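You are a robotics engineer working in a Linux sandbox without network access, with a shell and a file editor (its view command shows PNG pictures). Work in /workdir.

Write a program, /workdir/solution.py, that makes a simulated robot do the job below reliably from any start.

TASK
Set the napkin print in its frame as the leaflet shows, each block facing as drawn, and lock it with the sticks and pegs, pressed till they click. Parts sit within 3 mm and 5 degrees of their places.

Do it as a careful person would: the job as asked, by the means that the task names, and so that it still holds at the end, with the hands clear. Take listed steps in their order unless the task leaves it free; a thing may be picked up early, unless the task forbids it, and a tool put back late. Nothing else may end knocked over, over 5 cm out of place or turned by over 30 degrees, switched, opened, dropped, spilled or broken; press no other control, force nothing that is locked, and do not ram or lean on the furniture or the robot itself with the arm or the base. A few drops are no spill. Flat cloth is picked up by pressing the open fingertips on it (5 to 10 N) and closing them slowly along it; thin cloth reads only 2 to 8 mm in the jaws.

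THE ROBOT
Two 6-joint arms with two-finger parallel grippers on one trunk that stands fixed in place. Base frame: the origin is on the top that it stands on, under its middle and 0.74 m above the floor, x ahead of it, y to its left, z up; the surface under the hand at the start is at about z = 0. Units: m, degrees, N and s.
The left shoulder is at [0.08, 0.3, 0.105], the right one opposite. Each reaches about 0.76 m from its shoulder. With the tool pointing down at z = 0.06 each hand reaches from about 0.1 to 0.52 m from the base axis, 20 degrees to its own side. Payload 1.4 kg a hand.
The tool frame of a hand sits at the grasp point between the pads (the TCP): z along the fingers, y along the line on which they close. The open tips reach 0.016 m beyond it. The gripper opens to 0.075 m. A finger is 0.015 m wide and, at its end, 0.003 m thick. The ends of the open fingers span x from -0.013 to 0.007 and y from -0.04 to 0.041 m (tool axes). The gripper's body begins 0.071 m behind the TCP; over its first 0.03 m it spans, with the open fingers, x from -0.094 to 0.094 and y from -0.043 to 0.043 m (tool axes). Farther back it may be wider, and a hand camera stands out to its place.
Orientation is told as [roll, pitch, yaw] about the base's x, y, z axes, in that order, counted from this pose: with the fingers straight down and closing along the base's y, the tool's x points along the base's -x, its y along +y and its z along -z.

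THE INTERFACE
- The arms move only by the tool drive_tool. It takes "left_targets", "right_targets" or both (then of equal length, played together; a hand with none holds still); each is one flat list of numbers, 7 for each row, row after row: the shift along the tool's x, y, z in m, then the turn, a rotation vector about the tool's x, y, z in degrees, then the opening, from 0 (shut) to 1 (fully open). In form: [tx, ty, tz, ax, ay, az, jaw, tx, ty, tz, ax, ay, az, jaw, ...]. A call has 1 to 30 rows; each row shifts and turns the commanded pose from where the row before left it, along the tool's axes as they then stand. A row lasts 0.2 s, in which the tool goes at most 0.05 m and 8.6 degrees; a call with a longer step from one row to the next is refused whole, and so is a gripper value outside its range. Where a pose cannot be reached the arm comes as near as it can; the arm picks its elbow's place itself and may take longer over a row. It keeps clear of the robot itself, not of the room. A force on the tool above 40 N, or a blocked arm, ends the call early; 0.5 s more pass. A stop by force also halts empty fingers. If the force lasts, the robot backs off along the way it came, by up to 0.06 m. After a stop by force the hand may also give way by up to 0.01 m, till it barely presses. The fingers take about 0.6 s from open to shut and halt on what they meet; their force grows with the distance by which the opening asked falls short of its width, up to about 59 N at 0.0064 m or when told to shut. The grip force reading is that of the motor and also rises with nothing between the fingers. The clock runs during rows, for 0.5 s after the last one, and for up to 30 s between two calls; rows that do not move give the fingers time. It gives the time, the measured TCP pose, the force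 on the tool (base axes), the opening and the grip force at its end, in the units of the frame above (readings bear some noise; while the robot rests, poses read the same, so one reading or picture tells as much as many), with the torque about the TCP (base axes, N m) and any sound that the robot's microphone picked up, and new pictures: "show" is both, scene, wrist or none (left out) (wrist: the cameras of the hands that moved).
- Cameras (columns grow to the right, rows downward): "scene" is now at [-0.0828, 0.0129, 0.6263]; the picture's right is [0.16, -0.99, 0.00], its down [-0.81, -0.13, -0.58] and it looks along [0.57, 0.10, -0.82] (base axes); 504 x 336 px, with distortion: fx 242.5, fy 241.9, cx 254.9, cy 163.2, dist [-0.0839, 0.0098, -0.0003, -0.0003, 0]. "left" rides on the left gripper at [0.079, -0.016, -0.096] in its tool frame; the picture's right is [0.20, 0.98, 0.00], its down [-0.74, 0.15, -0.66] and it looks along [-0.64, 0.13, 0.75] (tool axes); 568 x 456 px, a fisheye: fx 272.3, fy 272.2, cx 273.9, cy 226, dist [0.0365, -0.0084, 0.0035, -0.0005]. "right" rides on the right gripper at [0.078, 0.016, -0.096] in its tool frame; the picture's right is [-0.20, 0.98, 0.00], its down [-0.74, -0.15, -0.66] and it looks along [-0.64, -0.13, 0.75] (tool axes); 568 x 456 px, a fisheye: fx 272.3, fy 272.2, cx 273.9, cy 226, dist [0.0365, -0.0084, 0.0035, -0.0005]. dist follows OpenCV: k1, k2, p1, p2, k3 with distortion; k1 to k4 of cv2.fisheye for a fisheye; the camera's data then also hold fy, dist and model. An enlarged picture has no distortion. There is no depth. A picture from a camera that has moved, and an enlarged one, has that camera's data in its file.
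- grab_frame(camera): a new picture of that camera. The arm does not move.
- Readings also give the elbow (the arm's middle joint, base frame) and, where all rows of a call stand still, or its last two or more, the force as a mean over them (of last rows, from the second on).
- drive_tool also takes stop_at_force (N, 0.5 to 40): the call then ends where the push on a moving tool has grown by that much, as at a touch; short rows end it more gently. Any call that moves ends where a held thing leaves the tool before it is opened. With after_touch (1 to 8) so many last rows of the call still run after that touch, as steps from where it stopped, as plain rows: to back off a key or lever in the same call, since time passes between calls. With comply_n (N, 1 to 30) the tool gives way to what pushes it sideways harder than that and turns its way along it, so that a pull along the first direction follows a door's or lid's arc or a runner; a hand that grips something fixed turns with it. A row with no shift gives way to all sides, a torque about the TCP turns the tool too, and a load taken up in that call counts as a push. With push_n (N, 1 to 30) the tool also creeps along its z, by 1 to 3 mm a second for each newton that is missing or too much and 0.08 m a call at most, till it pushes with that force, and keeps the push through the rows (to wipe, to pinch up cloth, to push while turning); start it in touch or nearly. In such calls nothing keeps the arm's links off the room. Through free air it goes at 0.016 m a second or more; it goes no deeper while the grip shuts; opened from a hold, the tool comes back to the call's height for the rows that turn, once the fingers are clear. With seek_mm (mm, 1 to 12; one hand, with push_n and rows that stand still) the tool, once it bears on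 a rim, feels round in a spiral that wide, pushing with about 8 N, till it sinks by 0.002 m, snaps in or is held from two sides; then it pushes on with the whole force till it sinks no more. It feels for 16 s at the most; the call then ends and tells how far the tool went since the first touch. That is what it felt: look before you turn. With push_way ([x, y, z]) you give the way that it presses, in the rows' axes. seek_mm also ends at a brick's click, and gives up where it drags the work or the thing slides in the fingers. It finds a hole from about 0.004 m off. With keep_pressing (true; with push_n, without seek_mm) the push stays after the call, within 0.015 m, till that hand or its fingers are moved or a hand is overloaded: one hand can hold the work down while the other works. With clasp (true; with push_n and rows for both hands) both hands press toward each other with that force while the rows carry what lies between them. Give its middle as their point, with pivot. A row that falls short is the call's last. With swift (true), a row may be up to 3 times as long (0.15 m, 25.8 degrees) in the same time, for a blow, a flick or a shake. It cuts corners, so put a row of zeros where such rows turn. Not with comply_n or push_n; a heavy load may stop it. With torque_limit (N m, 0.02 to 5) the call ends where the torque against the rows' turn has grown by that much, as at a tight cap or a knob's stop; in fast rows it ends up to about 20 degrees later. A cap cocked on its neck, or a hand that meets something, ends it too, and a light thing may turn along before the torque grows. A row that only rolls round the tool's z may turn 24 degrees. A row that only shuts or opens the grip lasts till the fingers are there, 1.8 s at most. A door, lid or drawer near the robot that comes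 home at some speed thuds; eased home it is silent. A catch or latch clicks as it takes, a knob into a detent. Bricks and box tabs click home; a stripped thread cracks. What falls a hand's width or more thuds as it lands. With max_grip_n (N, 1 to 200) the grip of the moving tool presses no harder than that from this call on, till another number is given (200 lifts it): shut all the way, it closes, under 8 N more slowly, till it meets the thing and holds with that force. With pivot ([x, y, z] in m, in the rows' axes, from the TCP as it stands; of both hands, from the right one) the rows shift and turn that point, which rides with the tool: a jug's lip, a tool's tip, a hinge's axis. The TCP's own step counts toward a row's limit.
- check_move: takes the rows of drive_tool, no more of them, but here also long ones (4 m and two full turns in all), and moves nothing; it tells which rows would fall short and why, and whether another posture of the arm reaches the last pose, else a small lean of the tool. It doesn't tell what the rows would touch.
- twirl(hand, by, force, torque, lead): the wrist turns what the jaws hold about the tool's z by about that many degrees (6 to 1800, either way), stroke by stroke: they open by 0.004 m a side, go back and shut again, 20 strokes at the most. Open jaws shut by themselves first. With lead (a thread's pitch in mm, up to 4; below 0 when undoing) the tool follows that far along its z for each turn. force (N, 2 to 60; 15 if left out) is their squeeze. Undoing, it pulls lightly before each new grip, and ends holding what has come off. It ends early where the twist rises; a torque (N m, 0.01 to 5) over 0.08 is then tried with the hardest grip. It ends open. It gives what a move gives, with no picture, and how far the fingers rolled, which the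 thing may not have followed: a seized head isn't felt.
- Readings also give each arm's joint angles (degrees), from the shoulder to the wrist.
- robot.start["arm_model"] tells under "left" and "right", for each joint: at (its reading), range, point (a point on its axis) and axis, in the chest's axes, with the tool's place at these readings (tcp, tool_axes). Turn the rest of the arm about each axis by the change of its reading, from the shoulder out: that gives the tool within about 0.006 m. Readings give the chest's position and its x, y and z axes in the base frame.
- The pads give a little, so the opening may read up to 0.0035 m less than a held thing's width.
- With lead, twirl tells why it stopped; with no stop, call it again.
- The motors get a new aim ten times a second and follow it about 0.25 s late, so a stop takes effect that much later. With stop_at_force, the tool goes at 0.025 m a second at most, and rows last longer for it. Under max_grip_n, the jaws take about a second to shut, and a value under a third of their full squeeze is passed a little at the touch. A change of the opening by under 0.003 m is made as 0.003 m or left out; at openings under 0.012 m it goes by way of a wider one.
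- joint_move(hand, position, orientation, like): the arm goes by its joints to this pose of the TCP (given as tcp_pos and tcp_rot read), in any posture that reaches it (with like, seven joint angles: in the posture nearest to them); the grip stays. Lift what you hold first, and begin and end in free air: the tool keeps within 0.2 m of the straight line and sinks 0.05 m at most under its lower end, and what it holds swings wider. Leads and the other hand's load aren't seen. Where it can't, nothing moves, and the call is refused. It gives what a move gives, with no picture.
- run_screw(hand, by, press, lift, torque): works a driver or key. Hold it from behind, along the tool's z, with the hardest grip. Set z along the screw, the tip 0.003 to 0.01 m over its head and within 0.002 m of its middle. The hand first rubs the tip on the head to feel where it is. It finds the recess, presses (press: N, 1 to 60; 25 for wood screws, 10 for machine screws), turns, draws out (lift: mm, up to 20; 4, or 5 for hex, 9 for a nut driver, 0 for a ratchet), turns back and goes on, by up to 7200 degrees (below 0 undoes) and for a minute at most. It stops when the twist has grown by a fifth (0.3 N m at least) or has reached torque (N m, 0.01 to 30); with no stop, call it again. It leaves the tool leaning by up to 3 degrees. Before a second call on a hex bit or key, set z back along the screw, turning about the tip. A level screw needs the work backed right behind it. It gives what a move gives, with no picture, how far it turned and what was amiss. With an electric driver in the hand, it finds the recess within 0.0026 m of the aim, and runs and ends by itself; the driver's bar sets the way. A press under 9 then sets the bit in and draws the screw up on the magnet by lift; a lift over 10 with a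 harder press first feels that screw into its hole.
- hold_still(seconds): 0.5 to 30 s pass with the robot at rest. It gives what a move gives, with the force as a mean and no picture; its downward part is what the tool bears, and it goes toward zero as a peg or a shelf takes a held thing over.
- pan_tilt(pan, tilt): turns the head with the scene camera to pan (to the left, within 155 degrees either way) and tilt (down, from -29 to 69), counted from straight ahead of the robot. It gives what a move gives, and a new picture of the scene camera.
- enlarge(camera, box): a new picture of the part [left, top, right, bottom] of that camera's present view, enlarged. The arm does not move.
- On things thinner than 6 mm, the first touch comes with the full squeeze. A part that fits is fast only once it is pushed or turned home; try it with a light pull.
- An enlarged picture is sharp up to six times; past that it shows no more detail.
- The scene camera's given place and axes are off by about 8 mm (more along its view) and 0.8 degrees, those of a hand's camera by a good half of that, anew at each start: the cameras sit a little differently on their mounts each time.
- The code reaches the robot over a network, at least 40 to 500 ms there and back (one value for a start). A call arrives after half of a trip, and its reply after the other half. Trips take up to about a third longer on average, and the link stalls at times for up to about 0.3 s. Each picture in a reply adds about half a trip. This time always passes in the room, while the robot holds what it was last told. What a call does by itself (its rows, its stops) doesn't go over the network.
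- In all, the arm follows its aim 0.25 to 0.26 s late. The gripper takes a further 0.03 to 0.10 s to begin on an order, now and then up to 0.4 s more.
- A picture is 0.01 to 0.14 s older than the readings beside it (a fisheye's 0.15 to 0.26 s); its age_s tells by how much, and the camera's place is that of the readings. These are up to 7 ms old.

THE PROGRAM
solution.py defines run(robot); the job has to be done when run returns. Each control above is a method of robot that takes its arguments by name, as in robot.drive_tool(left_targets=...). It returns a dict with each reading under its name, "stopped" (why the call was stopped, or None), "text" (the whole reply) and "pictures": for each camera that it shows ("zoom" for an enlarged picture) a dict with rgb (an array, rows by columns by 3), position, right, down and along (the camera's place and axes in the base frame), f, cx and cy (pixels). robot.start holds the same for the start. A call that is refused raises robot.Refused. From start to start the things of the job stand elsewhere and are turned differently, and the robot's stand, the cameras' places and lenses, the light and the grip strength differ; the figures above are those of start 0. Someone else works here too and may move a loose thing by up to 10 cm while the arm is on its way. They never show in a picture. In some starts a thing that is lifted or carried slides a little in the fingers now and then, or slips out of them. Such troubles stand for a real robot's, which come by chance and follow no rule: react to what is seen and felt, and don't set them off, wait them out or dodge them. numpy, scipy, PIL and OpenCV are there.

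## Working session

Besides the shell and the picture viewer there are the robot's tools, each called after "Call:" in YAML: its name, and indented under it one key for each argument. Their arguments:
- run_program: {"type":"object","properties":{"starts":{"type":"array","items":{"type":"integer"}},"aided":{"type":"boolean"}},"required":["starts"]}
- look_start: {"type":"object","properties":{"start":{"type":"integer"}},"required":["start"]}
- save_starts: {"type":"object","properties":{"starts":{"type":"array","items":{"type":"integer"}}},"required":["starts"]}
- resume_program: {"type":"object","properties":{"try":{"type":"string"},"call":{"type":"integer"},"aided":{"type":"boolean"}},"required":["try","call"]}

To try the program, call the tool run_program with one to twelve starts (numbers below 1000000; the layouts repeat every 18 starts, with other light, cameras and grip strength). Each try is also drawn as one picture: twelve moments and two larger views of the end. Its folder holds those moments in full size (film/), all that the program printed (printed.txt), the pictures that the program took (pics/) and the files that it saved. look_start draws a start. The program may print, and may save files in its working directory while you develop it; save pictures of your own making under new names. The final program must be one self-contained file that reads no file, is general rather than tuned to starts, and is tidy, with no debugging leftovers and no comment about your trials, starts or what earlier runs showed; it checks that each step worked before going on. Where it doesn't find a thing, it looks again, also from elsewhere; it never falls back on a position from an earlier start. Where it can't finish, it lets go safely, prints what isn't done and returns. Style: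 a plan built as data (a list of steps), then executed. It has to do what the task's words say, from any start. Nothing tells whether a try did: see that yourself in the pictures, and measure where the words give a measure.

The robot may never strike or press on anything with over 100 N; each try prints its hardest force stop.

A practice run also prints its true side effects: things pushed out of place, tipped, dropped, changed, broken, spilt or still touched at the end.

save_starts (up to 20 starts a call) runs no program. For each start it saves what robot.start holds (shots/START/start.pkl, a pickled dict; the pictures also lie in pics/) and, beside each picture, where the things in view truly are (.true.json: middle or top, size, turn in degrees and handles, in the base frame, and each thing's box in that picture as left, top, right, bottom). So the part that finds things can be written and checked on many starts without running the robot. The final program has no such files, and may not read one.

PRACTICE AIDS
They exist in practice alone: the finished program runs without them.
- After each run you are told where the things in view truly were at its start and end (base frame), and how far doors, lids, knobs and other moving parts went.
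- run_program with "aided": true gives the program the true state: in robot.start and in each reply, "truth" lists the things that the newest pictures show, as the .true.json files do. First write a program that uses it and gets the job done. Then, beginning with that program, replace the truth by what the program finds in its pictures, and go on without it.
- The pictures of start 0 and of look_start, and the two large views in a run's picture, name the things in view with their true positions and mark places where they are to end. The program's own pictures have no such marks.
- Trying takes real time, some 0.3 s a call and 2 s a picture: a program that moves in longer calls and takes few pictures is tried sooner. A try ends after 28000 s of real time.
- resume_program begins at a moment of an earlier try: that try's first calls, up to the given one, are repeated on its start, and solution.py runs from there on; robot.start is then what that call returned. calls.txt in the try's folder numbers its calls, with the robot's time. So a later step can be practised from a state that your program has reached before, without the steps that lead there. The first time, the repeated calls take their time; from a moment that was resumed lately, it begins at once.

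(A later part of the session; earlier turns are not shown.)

View /workdir/pics/m.png

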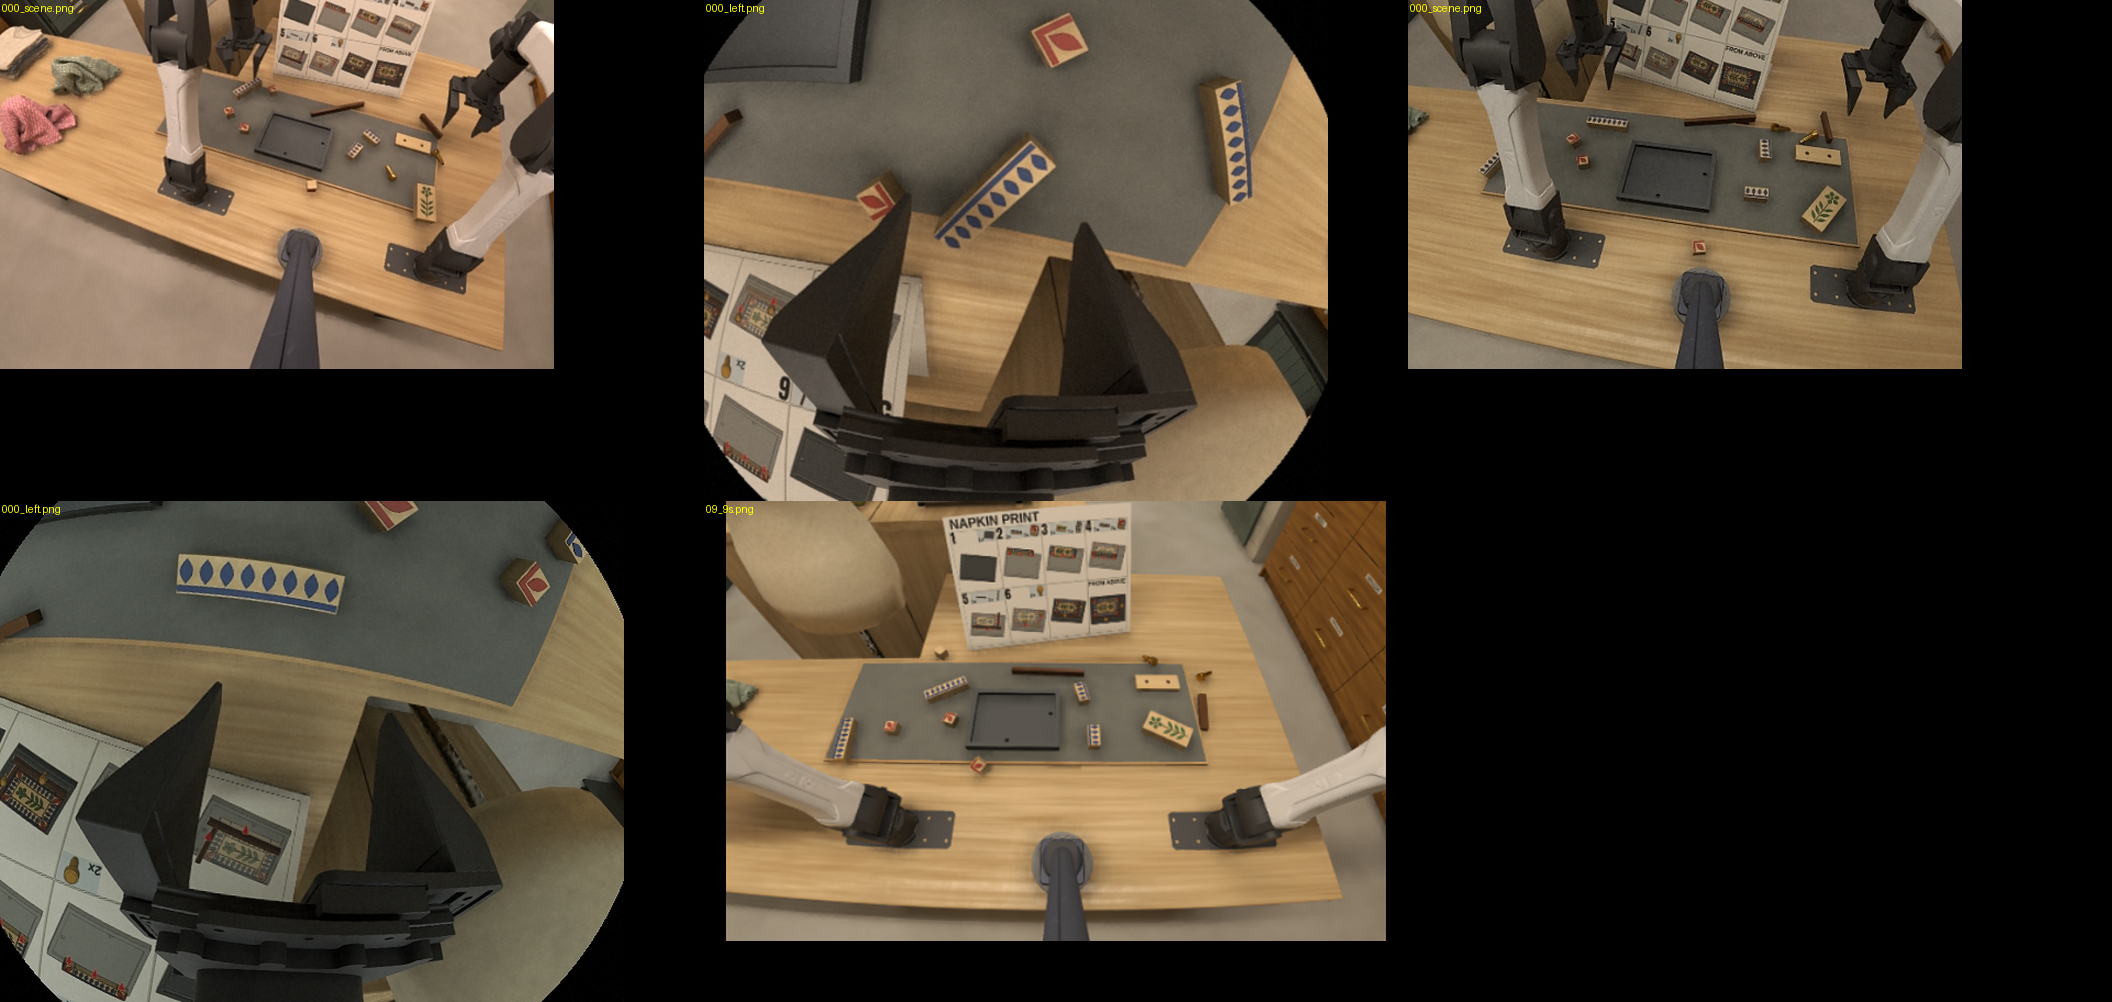

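```bash
cd /workdir; ls dev; wc -l dev/*.py; cat dev/mk.sh; cat dev/k_geom.py dev/k_kin.py dev/k_view.py
```

```text
base0.py
cam0.py
draw.py
e1.py
e2.py
e3.py
e4.py
e5.py
e6.py
e7.py
hand0.py
k_edges.py
k_geom.py
k_hand.py
k_job.py
k_kin.py
k_plan.py
k_shapes.py
k_steps.py
k_view.py
k_world.py
load.py
mk.sh
mont.py
x0.py
   25 dev/base0.py
   30 dev/cam0.py
   46 dev/draw.py
   20 dev/e1.py
   31 dev/e2.py
   28 dev/e3.py
   20 dev/e4.py
   26 dev/e5.py
   31 dev/e6.py
   13 dev/e7.py
   40 dev/hand0.py
  197 dev/k_edges.py
   92 dev/k_geom.py
  228 dev/k_hand.py
  194 dev/k_job.py
   76 dev/k_kin.py
  178 dev/k_plan.py
  165 dev/k_shapes.py
   33 dev/k_steps.py
   51 dev/k_view.py
  137 dev/k_world.py
   12 dev/load.py
   14 dev/mont.py
   37 dev/x0.py
 1724 total
#!/bin/bash
cd /workdir/dev; cat $(for f in "$@"; do echo $f.py; done) > ../solution.py; python -m py_compile ../solution.py && rm -rf ../__pycache__
import copy
import functools
import itertools
import math
from dataclasses import dataclass, field

import cv2
import numpy as np
from scipy.spatial import ConvexHull
from scipy.spatial.transform import Rotation

# Lengths are in millimetres and angles in degrees; poses are 4 x 4 matrices.
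X, Y, Z = np.eye(3)
DOWN = np.diag([-1.0, 1.0, -1.0])


def unit(v):
    v = np.asarray(v, float)
    return v / (np.linalg.norm(v, axis=-1, keepdims=True) + 1e-12)


def turn(vector):
    vector = np.asarray(vector, float)
    return Rotation.from_rotvec(vector.reshape(-1, 3), degrees=True).as_matrix().reshape(*vector.shape, 3)


def turn_of(matrix):
    return Rotation.from_matrix(matrix[..., :3, :3]).as_rotvec(degrees=True)


def pose(at=(0, 0, 0), axes=None):
    result = np.eye(4)
    result[:3, 3] = at
    if axes is not None:
        result[:3, :3] = axes[:3, :3]
    return result


def inv(T):
    return np.linalg.inv(T)


def carry(T, points):
    """Points moved by a pose, or by each of a stack of poses."""
    shift = T[:3, 3] if T.ndim == 2 else T[..., None, :3, 3]
    return np.asarray(points, float) @ np.swapaxes(T[..., :3, :3], -1, -2) + shift


def shifted(T, by):
    return pose(T[:3, 3] + by, T)


def turned(T, vector, about=None):
    about = T[:3, 3] if about is None else about
    R = turn(vector)
    return pose(about + R @ (T[:3, 3] - about), R @ T[:3, :3])


def angle(a, b):
    return math.degrees(math.acos(np.clip(unit(a) @ unit(b), -1, 1)))


def swing(a, b):
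    """The least turn that takes direction a to direction b."""
    return unit(np.cross(a, b)) * angle(a, b)


def nearest_axis(v):
    index = np.abs(v).argmax()
    return np.eye(3)[index] * np.sign(v[index])


def apart(A, B):
    return np.linalg.norm(A[:3, 3] - B[:3, 3]), np.linalg.norm(turn_of(A[:3, :3] @ B[:3, :3].T))


def wrap(degrees):
    return (degrees + 180) % 360 - 180


def heading(v):
    return math.degrees(math.atan2(v[1], v[0]))




def between(A, B, millimetres, degrees):
    """Poses on the straight way from A to B, in steps no longer than given."""
    distance, rotation = apart(A, B)
    count = max(1, math.ceil(max(distance / millimetres, rotation / degrees)))
    shift, vector = B[:3, 3] - A[:3, 3], turn_of(B[:3, :3] @ A[:3, :3].T)
    return [pose(A[:3, 3] + shift * share, turn(vector * share) @ A[:3, :3]) for share in np.arange(1, count + 1) / count]


class Linkage:
    """Kinematics of one arm: a turning base, three hinges in a plane and a two-axis wrist."""

    MASSES = np.array([0, 1.3, 1.0, 0.45, 0, 0.7])

    def __init__(self, model, chest):
        self.used = used = [i for i, (low, high) in enumerate(model["range"]) if high > low]
        self.at = np.array(model["at"])[used]
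        self.low, self.high = np.array(model["range"], float)[used].T
        self.points = (np.array(model["point"])[used] + chest) * 1000
        self.axes = unit(np.array(model["axis"])[used])
        axes = Rotation.from_matrix(np.array(model["tool_axes"]).T).as_matrix()
        self.tool = pose((np.array(model["tcp"]) + chest) * 1000, axes)
        self.base = self.points[0] * [1, 1, 0]
        lines = np.column_stack([self.axes[4], -self.axes[5]])
        along = np.linalg.lstsq(lines, self.points[5] - self.points[4], rcond=None)[0]
        wrist = self.points[4] + along[0] * self.axes[4]
        self.wrist = carry(inv(self.tool), wrist)
        self.plane = heading(np.cross(self.axes[1], Z))
        flat = turn(-self.plane * Z)
        joints = (np.vstack([self.points[1:4], wrist]) - self.base) @ flat.T
        joints = joints[:, 0] + 1j * joints[:, 2]
        self.shoulder, self.links = joints[0], np.diff(joints)
        self.wrist_at = self._wrist_angles(flat @ axes)
        self.signs = np.sign([self.axes[0] @ Z, self.axes[4] @ X, self.axes[5] @ Z])
        self.middles = (self.points + np.vstack([self.points[1:], self.tool[:3, 3]])) / 2

    @staticmethod
    def _wrist_angles(R):
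        R = R @ DOWN
        return np.degrees(np.stack([np.arctan2(R[..., 0, 2], R[..., 2, 2]), -np.arcsin(np.clip(R[..., 1, 2], -1, 1)),
                                    np.arctan2(R[..., 1, 0], R[..., 1, 1])], -1))

    def frames(self, joints):
        """How each link has moved from the model's posture."""
        result, T = [], np.eye(4)
        for point, R in zip(self.points, turn(self.axes * (joints - self.at)[:, None])):
            T = T @ pose(point - R @ point, R)
            result.append(T)
        return np.array(result)

    def forward(self, joints):
        return self.frames(joints)[-1] @ self.tool

    def hinges(self, joints):
        """A point on each joint's axis, and the axis."""
        frames = self.frames(joints)
        return carry(frames, self.points[:, None])[:, 0], (frames[:, :3, :3] @ self.axes[..., None])[..., 0]

    def loads(self, joints):
        """The torque that the arm's weight puts on each joint, in N m."""
        points, axes = self.hinges(joints)
        middles = carry(self.frames(joints), self.middles[:, None])[:, 0]
        levers = np.einsum("jik,jk->ji", middles - points[:, None], np.cross(axes, Z))
        return np.triu(levers) @ self.MASSES / 100

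    def inverse(self, T):
        """The joint angles for a tool pose or a stack of them; not a number out of reach."""
        wrist = T[..., :3, :3] @ self.wrist + T[..., :3, 3] - self.base
        plane = np.degrees(np.arctan2(wrist[..., 1], wrist[..., 0]))
        angles = self._wrist_angles(turn(-plane[..., None] * Z) @ T[..., :3, :3]) - self.wrist_at
        pitch, lean, roll = np.moveaxis(angles, -1, 0)
        end = np.hypot(wrist[..., 0], wrist[..., 1]) + 1j * wrist[..., 2] - self.links[2] * np.exp(-1j * np.radians(pitch))
        span = end - self.shoulder
        upper, fore = np.abs(self.links[:2])
        cosine = (abs(span) ** 2 + upper ** 2 - fore ** 2) / (2 * upper * abs(span))
        first = upper * np.exp(1j * (np.angle(span) + np.arccos(np.clip(cosine, -1, 1))))
        a, b = -np.degrees(np.angle([first / self.links[0], (span - first) / self.links[1]]))
        change = [self.signs[0] * (plane - self.plane), a, b - a, pitch - b, self.signs[1] * lean, self.signs[2] * roll]
        return np.where(np.abs(cosine)[..., None] < 1, wrap(self.at + np.stack(change, -1)), np.nan)

    def margin(self, joints):
        """How far the nearest joint is from its limit."""
        return np.nan_to_num(np.minimum(joints - self.low, self.high - joints).min(-1), nan=-90.0)
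class View:
    """One picture with its lens; `pose` is the camera's place as the robot reads it."""

    def __init__(self, picture):
        axes = np.array([picture["right"], picture["down"], picture["along"]], float).T
        self.pose = pose(np.array(picture["position"]) * 1000, Rotation.from_matrix(axes).as_matrix())
        self.focal = np.array([picture["f"], picture.get("fy", picture["f"])], float)
        self.centre = np.array([picture["cx"], picture["cy"]], float) - 0.5
        self.lens, self.dist = picture.get("model"), np.array(picture.get("dist", np.zeros(5)), float)
        self.rgb = np.asarray(picture["rgb"])
        self.size = np.array(self.rgb.shape[1::-1])
        self.log = np.log(cv2.GaussianBlur(self.rgb.astype(np.float32), (0, 0), 0.7) + 10)
        self.valid = np.ones(self.rgb.shape[:2], np.uint8)
        if self.lens == "fisheye":
            rows, columns = np.indices(self.valid.shape)
            self.valid[np.hypot(columns - self.centre[0], rows - self.centre[1]) > 1.03 * self.focal[0]] = 0

    def pixels(self, points):
        """Where points given in the camera's axes show."""
        k, flat, depth = self.dist, points[..., :2], points[..., 2:]
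        if self.lens == "fisheye":
            radius = np.linalg.norm(flat, axis=-1, keepdims=True) + 1e-9
            t = np.arctan2(radius, depth)
            q = flat / radius * t * (1 + t ** 2 * (k[0] + t ** 2 * (k[1] + t ** 2 * (k[2] + t ** 2 * k[3]))))
        else:
            q = flat / np.maximum(depth, 1.0)
            r2 = np.minimum((q * q).sum(-1, keepdims=True), 3.0)
            q = q * (1 + k[0] * r2 + k[1] * r2 ** 2)
        return q * self.focal + self.centre

    def rays(self, pixels):
        k, q = self.dist, (np.asarray(pixels, float) - self.centre) / self.focal
        seen = radius = np.linalg.norm(q, axis=-1, keepdims=True) + 1e-9
        terms = k[:4] if self.lens == "fisheye" else [k[0], k[1], 0, 0]
        for _ in range(8):
            radius = seen / (1 + sum(term * radius ** (2 * i + 2) for i, term in enumerate(terms)))
        t = radius if self.lens == "fisheye" else np.arctan(radius)
        return np.concatenate([q / seen * np.sin(t), np.cos(t)], -1)

    def inside(self, pixels, border=3):
        within = np.all((pixels >= border) & (pixels <= self.size - 1 - border), -1)
        index = np.clip(np.rint(pixels), 0, self.size - 1).astype(int)
        return within & (self.valid[index[..., 1], index[..., 0]] > 0)

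    def sample(self, pixels, image=None):
        grid = pixels.reshape(len(pixels), -1, 2).astype(np.float32)
        image = self.log if image is None else image
        values = cv2.remap(image, grid[..., 0], grid[..., 1], cv2.INTER_LINEAR, borderMode=cv2.BORDER_REPLICATE)
        return values.reshape(pixels.shape[:-1] + image.shape[2:])
```

```bash
cd /workdir; cat dev/k_edges.py dev/k_shapes.py
```

```text
class Solid:
    """A convex body."""

    def __init__(self, corners):
        hull = ConvexHull(corners)
        self.corners = np.asarray(corners, float)[hull.vertices]
        self.planes = np.unique(hull.equations.round(6), axis=0)
        self.middle = self.corners.mean(0)
        self.radius = np.linalg.norm(self.corners - self.middle, axis=1).max()

    def moved(self, T):
        result = copy.copy(self)
        result.corners, result.middle, result.planes = carry(T, self.corners), carry(T, self.middle), self.planes @ inv(T)
        return result

    def distance(self, points):
        return (points @ self.planes[:, :3].T + self.planes[:, 3]).max(-1)

    def hides(self, eye, points, grow):
        start = self.planes[:, :3] @ eye + self.planes[:, 3] - grow
        slope = (points - eye) @ self.planes[:, :3].T
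        cross = -start / np.where(np.abs(slope) < 1e-9, 1e-9, slope)
        enter = np.where(slope < 0, cross, 0).max(-1)
        leave = np.where(slope >= 0, cross, 1).min(-1)
        return enter < leave


def box(low, high):
    return Solid(list(itertools.product(*zip(low, high))))


ANY = (0.0, 0.0, 0.0)
BRIGHTER = (1.0, 1.0, 1.0)
DARKER = (-1.0, -1.0, -1.0)


def edge(start, end, side, facing=(), contrast=ANY, weight=1.0, spacing=3.0, inset=0.5):
    """Samples along a straight edge, one row each.

    The edge shows when every direction in `facing` points at the camera. `contrast` is how the
    colour changes when crossing it toward `side`.
    """
    start, end = np.array(start, float), np.array(end, float)
    count = max(1, round(np.linalg.norm(end - start) / spacing))
    points = start + np.outer((np.arange(count) + inset) / (count - 1 + 2 * inset), end - start)
    facing = np.ravel([*facing, ANY, ANY][:2])
    rest = np.concatenate([unit(end - start), unit(side), facing, unit(contrast), [weight]])
    return np.column_stack([points, np.tile(rest, (count, 1))])


POINT, ALONG, SIDE, FACE_A, FACE_B, CONTRAST = (slice(i, i + 3) for i in range(0, 18, 3))
WEIGHT = 18


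def box_edges(low, high, weight=1.0, spacing=3.0):
    rows, limits = [], np.array([low, high], float)
    for axis in range(3):
        a, b = (axis + 1) % 3, (axis + 2) % 3
        for i, j in itertools.product((0, 1), repeat=2):
            ends = limits.copy()
            ends[:, a], ends[:, b] = limits[i, a], limits[j, b]
            first, second = np.eye(3)[a] * (2 * i - 1), np.eye(3)[b] * (2 * j - 1)
            for facing, side, share in (((first, second), first - second, 0.5), ((first, -second), second, 1),
                                        ((-first, second), first, 1)):
                rows.append(edge(*ends, side, facing, ANY, weight * share, spacing, 1.0))
    return np.vstack(rows)


@dataclass
class Sighting:
    """A shape's pose in a camera's axes, with how well its edges matched."""
    pose: np.ndarray
    match: float = 0.0
    count: int = 0
    shown: float = 0.0
    information: np.ndarray = None


def visible_edges(view, shape, T, screens):
    """The edge samples of a shape at T that the camera can see, and what share of them that is."""
    eye = inv(T)[:3, 3]
    rows = shape.edges(eye)
    sight = unit(eye - rows[:, POINT])
    rows = rows[((sight * rows[:, FACE_A]).sum(1) >= 0) & ((sight * rows[:, FACE_B]).sum(1) >= 0)]
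    for solid in shape.solids if len(shape.solids) > 1 else ():
        rows = rows[~solid.hides(eye, rows[:, POINT], -0.4)]
    total = max(len(rows), 1)
    rows = rows[view.inside(view.pixels(carry(T, rows[:, POINT])))]
    points = carry(T, rows[:, POINT])
    for solid, grow in screens:
        shown = ~solid.hides(np.zeros(3), points, grow)
        rows, points = rows[shown], points[shown]
    return rows, len(rows) / total


def project_edges(view, rows, T):
    points = carry(T, rows[:, POINT])
    at = view.pixels(points)
    along = unit(view.pixels(points + 0.2 * rows[:, ALONG] @ T[:3, :3].T) - at)
    normal = along[:, ::-1] * [1, -1]
    side = view.pixels(points + 0.2 * rows[:, SIDE] @ T[:3, :3].T) - at
    return at, along, normal * np.where((normal * side).sum(1, keepdims=True) < 0, -1, 1)


def edge_response(rows, gradient):
    contrast = rows[:, CONTRAST].reshape(len(rows), *[1] * (gradient.ndim - 2), 3)
    return np.where(np.any(contrast, -1), (gradient * contrast).sum(-1), np.linalg.norm(gradient, axis=-1))


def find_edges(view, rows, T, reach):
    """For each sample, the offsets and strengths of the four best edges across it in the picture."""
    at, along, normal = project_edges(view, rows, T)
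    steps = np.arange(-reach - 2, reach + 3)
    grid = (at[:, None, None] + steps[:, None, None] * normal[:, None, None]
            + np.array([-1.2, 0, 1.2])[:, None] * along[:, None, None])
    profile = view.sample(grid).mean(2)
    response = edge_response(rows, (profile[:, 2:] - profile[:, :-2]) / 2)
    before, peak, after = response[:, :-2], response[:, 1:-1], response[:, 2:]
    strength = np.where((peak > before) & (peak >= after), peak, 0)
    offset = steps[2:-2] + np.clip((before - after) / (2 * (before - 2 * peak + after) - 1e-9), -0.5, 0.5)
    best = np.argsort(-strength, 1)[:, :4]
    strength, offset = np.take_along_axis(strength, best, 1), np.take_along_axis(offset, best, 1)
    return at, normal, offset, np.clip((strength - 0.012) / 0.07, 0, 1) * (0.6 + 0.4 * strength / (strength[:, :1] + 1e-6))


def nudged(T, step):
    return pose(T[:3, 3] + step[:3], turn(step[3:]) @ T[:3, :3])


def difference(T, reference):
    return np.concatenate([T[:3, 3] - reference[:3, 3], turn_of(T[:3, :3] @ reference[:3, :3].T)])


def edge_slopes(view, points, origin, normal):
    """How far each sample moves across its edge, in pixels, per millimetre and degree of the pose."""
    at = view.pixels(points)
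    shift = np.stack([((view.pixels(points + 0.05 * axis) - at) * normal).sum(1) / 0.05 for axis in np.eye(3)], 1)
    return np.column_stack([shift, np.radians(np.cross(points - origin, shift))])


def fit(view, shape, T, prior, screens=(), reaches=(10, 5, 3), anchor=None):
    """Moves a shape from T (camera axes) onto its edges; `prior` is the information that holds it at `anchor`."""
    anchor = T if anchor is None else anchor
    for reach in reaches:
        rows, shown = visible_edges(view, shape, T, screens)
        if len(rows) < 8:
            return Sighting(T, information=prior)
        at, normal, offsets, strengths = find_edges(view, rows, T, reach)
        slopes = edge_slopes(view, carry(T, rows[:, POINT]), T[:3, 3], normal)
        index, start, step = np.arange(len(rows)), T, np.zeros(6)
        away = difference(start, anchor)
        for scale in np.geomspace(0.6 * reach, max(0.7, 0.2 * reach), 6):
            errors = offsets - (slopes @ step)[:, None]
            merits = strengths / (1 + (errors / scale) ** 2) ** 2
            best = merits.argmax(1)
            weights = merits[index, best] * rows[:, WEIGHT] / max(scale, 1.0) ** 2
            information = (slopes * weights[:, None]).T @ slopes
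            step = np.linalg.solve(information + prior, slopes.T @ (weights * offsets[index, best]) - prior @ away)
        T = nudged(start, step)
    close = (strengths * np.exp(-((offsets - (slopes @ step)[:, None]) / 1.5) ** 2)).max(1)
    return Sighting(T, float(np.average(close, weights=rows[:, WEIGHT])), len(rows), shown, information)


def spread(millimetres, degrees, axes=np.eye(3)):
    """The information matrix for given uncertainties along and about the columns of `axes`."""
    result = np.zeros((6, 6))
    result[:3, :3] = axes @ np.diag(np.ones(3) / np.square(millimetres)) @ axes.T
    result[3:, 3:] = axes @ np.diag(np.ones(3) / np.square(degrees)) @ axes.T
    return result


def slide_to_edges(view, shape, T, screens=(), reach=40, spins=(-4, -2, 0, 2, 4), sizes=(0.96, 1, 1.04)):
    """A coarse search: the camera turn and range that lay most of a shape's edges on edges of the picture."""
    rows, _ = visible_edges(view, shape, T, screens)
    if len(rows) < 8:
        return T
    rows = rows[::max(1, len(rows) // 160)]
    smooth = cv2.GaussianBlur(view.log, (0, 0), 1.3)
    gradients = np.dstack([cv2.Sobel(smooth, cv2.CV_32F, *way) / 8 for way in ((1, 0), (0, 1))]) * view.valid[..., None]
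    sight = unit(carry(T, rows[:, POINT]).mean(0))
    middle = view.pixels(sight * 100)
    shifts = np.array(list(itertools.product(np.arange(-reach, reach + 1, 3), repeat=2)), float)
    turns = turn(np.degrees(np.cross(sight, view.rays(middle + shifts))))
    best = (-1, T)
    for spin, size in itertools.product(spins, sizes):
        trial = shifted(turned(T, sight * spin, sight * 0), sight * (size - 1) * np.linalg.norm(T[:3, 3]))
        normal = project_edges(view, rows, trial)[2]
        at = view.pixels(np.einsum("sij,nj->nsi", turns, carry(trial, rows[:, POINT])))
        index = np.clip(np.rint(at), 0, view.size - 1).astype(int)
        found = gradients[index[..., 1], index[..., 0]]
        across = found[..., :3] * normal[:, None, :1] + found[..., 3:] * normal[:, None, 1:]
        score = rows[:, WEIGHT] @ np.clip(edge_response(rows, across), 0, 0.07)
        if score.max() > best[0]:
            best = (score.max(), pose(axes=turns[score.argmax()]) @ trial)
    return best[1]


class Shape:
    """A rigid thing: the edges by which it is seen and the convex solids that it fills."""

    def __init__(self, rows, solids):
        self.rows, self.solids = np.vstack(rows), solids
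        self.corners = np.vstack([solid.corners for solid in solids])
        self.half = np.abs(self.corners).max(0)

    def edges(self, eye):
        return self.rows


def leaf(start, end, width):
    start, end, t = np.array(start, float), np.array(end, float), np.arange(12) / 6
    across = unit(end - start)[::-1] * [1, -1]
    return start + np.outer(1 - np.abs(1 - t), end - start) + np.outer(width * np.sin(np.pi * t), across)


def bar(left, bottom, right, top):
    return np.array([(left, bottom), (right, bottom), (right, top), (left, top)], float)


def ring(centre, radius, contrast):
    ways = [turn(a * Z) @ X for a in range(0, 360, 24)]
    return [edge(centre + radius * u - 0.1 * np.cross(Z, u), centre + radius * u + 0.1 * np.cross(Z, u), u, [Z],
                 contrast) for u in ways]


class Block(Shape):
    """A wooden printing block with a raised, inked pattern on its +z face."""

    def __init__(self, length, width, ink, contrast, pattern):
        self.ink, self.pattern = ink, pattern
        half = np.array([length / 2 - 0.2, width / 2 - 0.2, 11.6])
        self.wood = box_edges(-half, half - 1.2 * Z, 0.6, 2.5 if length < 50 else 3.5)
        rows = [self.wood]
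        for outline in pattern:
            for a, b in zip(outline, np.roll(outline, -1, 0)):
                out = unit([b[1] - a[1], a[0] - b[0], 0])
                rows += [edge((*a, z), (*b, z), out, (Z, side), contrast) for z, side in ((11.6, -out), (10.4, out))]
        super().__init__(rows, [box(-half, half)])


def border_block(length):
    leaves = [leaf((x, -9.5), (x, 5.5), 4) for x in range(6 - length // 2, length // 2, 12)]
    return Block(length, 24, "blue", (1, 0.7, 0.1), [bar(1 - length / 2, 6.5, length / 2 - 1, 10.5)] + leaves)


def corner_block():
    angle_bar = np.array([(-10.5, -11), (-6.5, -11), (-6.5, 6.5), (11, 6.5), (11, 10.5), (-10.5, 10.5)])
    return Block(24, 24, "red", (0.3, 1, 0.7), [angle_bar, leaf((-5, 5), (9.2, -9.2), 5)])


def flower_block():
    leaves = [leaf((x, side * 1.1), (x + 14, side * 17), 3.5) for x in (-36, -22, -8) for side in (1, -1)]
    ways = [(turn(a * Z) @ X)[:2] for a in range(36, 360, 72)]
    petals = [leaf((28.2, 0) + 3.5 * u, (28.2, 0) + 16.1 * u, 4.75) for u in ways]
    return Block(96, 48, "green", (1, 0.5, 0.5), [bar(-42.2, -1, 13, 1)] + leaves + petals)


def stick(length):
    half = np.array([length / 2, 5, 9])
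    return Shape([box_edges(-half, half, 1, 2.5)], [box(-half, half)])


class Peg(Shape):
    """A turned brass peg; its pilot points along -z."""

    PROFILE = ((-23.5, 2.8), (-22.2, 3.8), (-16.6, 3.8), (-16.5, 5.3), (-2.5, 5.9), (10.5, 5.9), (10.6, 10.3),
               (21.3, 10.3), (23.5, 6.5))
    GOLD = (0.0, 0.3, 1.0)

    def __init__(self):
        ways = [turn(a * Z) @ X for a in range(0, 360, 30)]
        parts = (self.PROFILE[:3], self.PROFILE[3:6], self.PROFILE[6:])
        super().__init__([np.zeros((0, 19))], [Solid([r * u + z * Z for z, r in part for u in ways]) for part in parts])

    def edges(self, eye):
        rows, bearing, distance = [], heading(eye), math.hypot(*eye[:2])
        for (z0, r0), (z1, r1) in zip(self.PROFILE, self.PROFILE[1:]):
            if z1 - z0 > 3:
                limb = math.degrees(math.acos(np.clip((r0 + (r1 - r0) * (eye[2] - z0) / (z1 - z0)) / distance, -1, 1)))
                for u in turn(np.outer([bearing - limb, bearing + limb], Z)) @ X:
                    rows.append(edge(r0 * u + z0 * Z, r1 * u + z1 * Z, u, (), self.GOLD, 1, 1.6))
        for (z, r), way, arc in ((self.PROFILE[0], -1, 3), (self.PROFILE[6], -1, 7), (self.PROFILE[7], 1, 7)):
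            side = bearing + (180 if way * (eye[2] - z) > 0 else 0)
            for a in np.linspace(-75, 75, 2 * arc + 1):
                if r < 4 or abs(a) > 40 or (way > 0 and abs(eye[2] - z) > 0.3 * distance):
                    u = turn((side + a) * Z) @ X
                    point, along = r * u + z * Z, 0.1 * np.cross(Z, u)
                    rows.append(edge(point - along, point + along, way * Z, (), self.GOLD))
        if abs(eye[2]) <= 0.3 * distance:
            across = 5 * turn((bearing + 90) * Z) @ X
            rows.append(edge(23.5 * Z - across, 23.5 * Z + across, Z, (), self.GOLD, 1, 1.6))
        return np.vstack(rows)


PEG_LYING = pose(8 * Z, turn(80 * Y))

# The frame's axes: x away from the robot, y to the left, z up from its underside.
FRAME_INNER, FRAME_OUTER, FLOOR, RIM = np.array([61.5, 85.5]), np.array([71.5, 95.5]), 9.9, 19.0
HOLES = np.array([(-51.6, 13.0, FLOOR), (13.0, -75.6, FLOOR)])


def frame_shape():
    rows, solids = [], [box((*-FRAME_OUTER, 0), (*FRAME_OUTER, FLOOR))]
    for hole in HOLES:
        rows += ring(hole, 4.5, BRIGHTER)
    for out in (X, -X, Y, -Y):
        along = np.abs(np.cross(Z, out))

        def line(half, z):
            middle, arm = out * (half @ np.abs(out[:2])) + z * Z, along * (half @ along[:2] - 1)
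            return middle - arm, middle + arm

        for ends, side, facing, contrast, weight in (
                (line(FRAME_INNER + 0.1, RIM), out, -out, BRIGHTER, 1), (line(FRAME_INNER, FLOOR - 0.2), -out, -out, BRIGHTER, 1),
                (line(FRAME_OUTER - 0.2, RIM), -out, out, BRIGHTER, 1), (line(FRAME_OUTER, 0), out, out, BRIGHTER, 0.4),
                (line(FRAME_INNER, RIM), out, out, ANY, 0.15), (line(FRAME_OUTER, RIM), out, -out, ANY, 0.25)):
            rows.append(edge(*ends, side, [facing], contrast, weight, 4))
        inner = FRAME_INNER * np.abs(out[:2]) + FRAME_OUTER * along[:2]
        solids.append(Solid([p for half in (inner, FRAME_OUTER) for z in (FLOOR, RIM) for p in line(half + along[:2], z)]))
    return Shape(rows, solids)


# The board's axes: as the frame's, from the middle of its underside. It carries a rack for the pegs.
BOARD_HALF, BOARD_TOP = np.array([135.0, 400.0]), 9.0
RACK_LOW, RACK_HIGH = np.array([45.0, -370, BOARD_TOP]), np.array([85.0, -270, 21])
RACK_HOLES = np.array([(65.0, -295, 21), (65.0, -345, 21)])
FRAME_ON_BOARD = pose((-35, 0, BOARD_TOP))


def board_shape():
    felt = bar(*(4 - BOARD_HALF), *(BOARD_HALF - 4))
    rows = [edge((*a, BOARD_TOP), (*b, BOARD_TOP), (b[1] - a[1], a[0] - b[0], 0), [Z], (1, 0.6, 0.1), 1, 6)
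            for a, b in zip(felt, np.roll(felt, -1, 0))]
    rows += [box_edges(RACK_LOW, RACK_HIGH, 0.6, 4)] + ring(RACK_HOLES[0], 4.7, BRIGHTER) + ring(RACK_HOLES[1], 4.7, BRIGHTER)
    return Shape(rows, [box((*-BOARD_HALF, 0), (*BOARD_HALF, BOARD_TOP)), box(RACK_LOW, RACK_HIGH)])


def post(x, y, radius, height):
    return Solid([radius * turn(a * Z) @ X + (x, y, z) for a in range(0, 360, 45) for z in (0, height)])


class Group:
    """Several shapes at fixed poses, seen as one."""

    def __init__(self, members):
        self.members = members
        self.solids = [solid.moved(T) for shape, T in members for solid in shape.solids]

    def edges(self, eye):
        rows = [shape.edges(carry(inv(T), eye)).copy() for shape, T in self.members]
        for own, (_, T) in zip(rows, self.members):
            own[:, POINT] = carry(T, own[:, POINT])
            for columns in (ALONG, SIDE, FACE_A, FACE_B):
                own[:, columns] = own[:, columns] @ T[:3, :3].T
        return np.vstack(rows)


SHAPES = {"corner": corner_block(), "short border": border_block(48), "long border": border_block(96),
          "flower": flower_block(), "short stick": stick(95), "long stick": stick(170), "peg": Peg()}
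FRAME, BOARD = frame_shape(), board_shape()
```

```bash
cd /workdir; cat dev/k_hand.py
```

```text
class Trouble(Exception):
    """A step did not go as planned."""


# A finger's cross sections from its tip back: z, the x of its slanted edge, and its inner and outer y.
FINGER = ((17, -6, 0, 2.8), (-11, -31, 1, 7.7), (-45, -68, 2, 22), (-71, -94, 2, 8))
FINGER_FRONT, TIP, WIDE_OPEN = 6.5, 17.0, 75.0
HAND_BODY = [box((-94, -43, -160), (6, 43, -71)), box((-130, -35, -230), (-10, 35, -150)), box((6, -43, -130), (94, 43, -85))]


@functools.cache
def finger_solids(opening):
    return [Solid([(x, side * (opening / 2 + y), z) for z, back, *ys in pair for x in (back, FINGER_FRONT) for y in ys])
            for side in (1, -1) for pair in zip(FINGER, FINGER[1:])]


@functools.cache
def gripper_points(opening):
    """Points all over the gripper, to test it for room."""
    points = []
    for z in (TIP, 13, 8, 3, -3, -11, -20, -32, -45, -58):
        back, *ys = (np.interp(-z, [-row[0] for row in FINGER], [row[i] for row in FINGER]) for i in (1, 2, 3))
        xs = np.linspace(back, FINGER_FRONT, min(6, math.ceil((FINGER_FRONT - back) / 6) + 1))
        points += [(x, side * (opening / 2 + y), z) for x in xs for y in ys for side in (1, -1)]
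    for solid in HAND_BODY:
        grid = np.linspace(solid.corners.min(0), solid.corners.max(0), 4).T
        points += [p for p in itertools.product(*grid) if solid.distance(np.array(p)) > -1]
    return np.array(points)


def finger_outline(opening):
    rows = []
    for out in (Y, -Y):
        def line(start, end, side, facing, weight, count):
            a, b = (np.array([x, out[1] * (opening / 2 + y), z]) for x, y, z in (start, end))
            rows.append(edge(a, b, side, facing, BRIGHTER, weight, np.linalg.norm(b - a) / count))

        line((6.5, -0.1, 14), (6.5, 2.1, -35), -out, [out], 1, 16)
        line((5.6, 3.2, 14), (5.6, 7.6, -10.8), out, [-out], 1, 8)
        line((5.6, 7.6, -10.8), (5.8, 21.8, -45), out, [-out], 1, 8)
        line((-8.3, -0.1, 14), (-34, 1.15, -14), -out, [-out], 1, 8)
        line((4.5, -0.1, 16), (-5.3, -0.1, 16), -out, [-out], 0.7, 8)
        line((5.9, 0.6, 16), (5.9, 2.2, 16), Z, (), 3, 3)
    return Shape(rows, finger_solids(opening)[:1])


class Calibration:
    """Where an arm's tool truly is for given joint readings, as a Kalman filter.

    The unknowns, six of each: the joints' offsets, their sag under load, their play, and the pose of the arm's base.
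    """

    PLAY = np.array([0.25, 0.12, 0.12, 0.15, 0.2, 0.25])

    def __init__(self, linkage):
        self.linkage, self.state = linkage, np.zeros(24)
        self.cover = np.diag(np.concatenate([[3.0] * 6, [0.3] * 6, self.PLAY, [5.0] * 3, [1.0] * 3]) ** 2)

    def base(self):
        return nudged(pose(self.linkage.base), self.state[18:]) @ pose(-self.linkage.base)

    def true_joints(self, joints):
        offset, sag, play = self.state[:18].reshape(3, 6)
        return joints + offset + sag * self.linkage.loads(joints) + play

    def tool(self, joints):
        return self.base() @ self.linkage.forward(self.true_joints(joints))

    def joints_for(self, T, near):
        """The readings that put the tool at T; they are exact for postures like `near`."""
        return self.linkage.inverse(inv(self.base()) @ T) - (self.true_joints(near) - near)

    def slopes(self, joints):
        points, axes = self.linkage.hinges(self.true_joints(joints))
        base, tip = self.base(), self.tool(joints)[:3, 3]
        points, axes = carry(base, np.vstack([points, [self.linkage.base] * 3])), np.vstack([axes @ base[:3, :3].T, X, Y, Z])
        turns = np.column_stack([np.radians(np.cross(axes, tip - points)), axes]).T
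        own = turns[:, :6]
        return np.column_stack([own, own * self.linkage.loads(joints), own, np.eye(6)[:, :3], turns[:, 6:]])

    def moved(self, travel):
        kept = np.ones(24)
        kept[12:18] = np.exp(-np.abs(travel) / 3 - 0.05)
        self.state *= kept
        self.cover *= np.outer(kept, kept)
        self.cover[12:18, 12:18] += np.diag(self.PLAY ** 2 * (1 - kept[12:18] ** 2))

    def doubt(self, joints):
        """The covariance of the tool's pose as one picture would tell it."""
        slopes = self.slopes(joints)
        return slopes @ self.cover @ slopes.T + inv(spread(0.15, 0.08))

    def learn(self, joints, seen, information):
        """Takes in the tool's pose as seen; `information` is what the picture added to `doubt`."""
        before = self.state.copy()
        for _ in range(3):
            slopes, doubt = self.slopes(joints), self.doubt(joints)
            gain = self.cover @ slopes.T @ inv(doubt)
            self.state = before + gain @ (difference(seen, self.tool(joints)) + slopes @ (self.state - before))
        self.cover -= gain @ (doubt - inv(inv(doubt) + information)) @ gain.T
        self.cover = (self.cover + self.cover.T) / 2


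class Hand:
    """One arm with its gripper and camera. It is told true poses, and corrects for its errors and its friction."""

    STICTION = np.array([0.17, 0.33, 0.28, 0.25, 0.2, 0.25])
    TREMOR = np.outer([0.8, -0.68, 0.56, -0.44, 0.32, -0.2, 0.1, 0], [0.55, 1, 1, 1, 0.7, 0.8])
    STIFFNESS = np.array([1.4, 1.4, 1.4, 0.18, 0.18, 0.18])

    def __init__(self, robot, side):
        self.robot, self.side = robot, side
        self.linkage = Linkage(robot.start["arm_model"][side], np.array(robot.start["chest position"]))
        self.calibration = Calibration(self.linkage)
        self.joints = self.linkage.at
        self.note(robot.start)
        self.mount = inv(self.linkage.forward(self.joints)) @ View(robot.start["pictures"][side]).pose
        self.jaw, self.held, self.grip = WIDE_OPEN, None, None
        self.forget_aim()

    def note(self, reply):
        axes = Rotation.from_euler("xyz", reply[f"{self.side}_tcp_rot"], degrees=True).as_matrix() @ DOWN
        joints = self.linkage.inverse(pose(np.array(reply[f"{self.side}_tcp_pos"]) * 1000, axes))
        if np.isnan(joints).any():
            joints = np.array(reply[f"{self.side}_joint angles"])[self.linkage.used]
        self.calibration.moved(joints - self.joints)
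        self.joints, self.width = joints, reply[f"{self.side}_width"] * 1000
        self.force = np.array(reply.get(f"{self.side}_mean force", reply[f"{self.side}_force"]))
        self.reply = reply

    def forget_aim(self):
        self.wanted, self.lead = self.joints, np.zeros(6)
        self.aim = self.linkage.forward(self.joints)

    @property
    def tool(self):
        return self.calibration.tool(self.joints)

    @property
    def goal(self):
        """Where the tool was last told to be."""
        return self.calibration.tool(self.wanted)

    def posture(self, T):
        """The joint readings for a pose; the tool points farther outward where the reach asks for it."""
        outward = np.cross(unit((T[:3, 3] - self.linkage.base) * [1, 1, 0]), Z)
        for lean in range(90):
            leaning = turned(T, lean * outward)
            joints = self.calibration.joints_for(leaning, self.joints)
            if joints[3] < self.linkage.high[3] - 2:
                joints = self.calibration.joints_for(leaning, joints)
                return np.clip(joints, self.linkage.low + 1.5, self.linkage.high - 1.5)
        raise Trouble("a pose is out of reach")

    def play(self, postures, tremble=False, **options):
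        """Moves through postures, one a row, and tells whether the arm was stopped on the way.

        Each aim leads its posture by the joints' friction. A fading tremor at the end shakes that friction out.
        """
        aims = []
        for joints in postures:
            self.lead = np.clip(self.lead + 4 * (joints - self.wanted), -self.STICTION, self.STICTION)
            self.wanted = joints
            aims.append(joints + self.lead)
        if tremble:
            aims += list(self.wanted + self.TREMOR)
        for first in range(0, len(aims), 30):
            rows = []
            for aim in map(self.linkage.forward, aims[first:first + 30]):
                step, self.aim = inv(self.aim) @ aim, aim
                rows += [*step[:3, 3] / 1000, *turn_of(step), self.jaw / WIDE_OPEN]
            self.note(self.robot.drive_tool(**{f"{self.side}_targets": [float(v) for v in rows]}, **options))
            if self.reply["stopped"]:
                self.forget_aim()
                return True
        if tremble:
            self.forget_aim()
        return False

    def swing_to(self, start, end, millimetres=30.0):
        """Postures on the way from one to another by the joints."""
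        poses = [self.linkage.forward(start + (end - start) * share) for share in np.linspace(0, 1, 9)]
        distance, rotation = np.max([apart(A, B) for A, B in zip(poses, poses[1:])], 0) * 8
        count = max(1, math.ceil(max(distance / millimetres, rotation / 6.5)))
        return list(np.linspace(start, end, count + 1)[1:])

    def way(self, start, end, millimetres):
        """Postures on the straight line from one pose to another."""
        postures = [self.posture(start)]
        for T in between(start, end, 0.95 * millimetres, 6):
            postures += self.swing_to(postures[-1], self.posture(T), millimetres)
        return postures[1:]

    def tucked(self, joints):
        """A posture with the same heading and roll in which the arm is drawn in and the hand is high."""
        home = self.posture(pose(self.linkage.base + (250, 0, 150), DOWN))
        return np.array([joints[0], *home[1:5], joints[5]])

    def move(self, *poses, step=12.0, **options):
        poses = [self.goal, *poses]
        return self.play([joints for A, B in zip(poses, poses[1:]) for joints in self.way(A, B, step)], **options)

    def settle(self, T, within=0.8, step=8.0):
        """Brings the tool to T in free air, by what the joints read."""
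        target = self.calibration.tool(self.posture(T))
        for _ in range(3):
            if self.move(T, step=step, tremble=True) or max(apart(self.tool, target)) < within:
                break

    def give(self, force, point):
        """How far the joints' aims must lie beyond their posture to press with a force at a point of the tool."""
        points, axes = self.linkage.hinges(self.joints)
        levers = carry(self.linkage.forward(self.joints), point) - points
        return np.cross(axes, levers) @ force / 1000 / self.STIFFNESS

    def open(self, millimetres, **options):
        self.jaw = float(np.clip(millimetres, 0, WIDE_OPEN))
        self.play([self.wanted], **options)

    def picture(self, box=None):
        if box is None:
            return View(self.robot.grab_frame(camera=self.side)["pictures"][self.side])
        return View(self.robot.enlarge(camera=self.side, box=[round(v) for v in box])["pictures"]["zoom"])

    def solids(self):
        return [solid.moved(self.tool) for solid in finger_solids(round(self.width)) + HAND_BODY]
```

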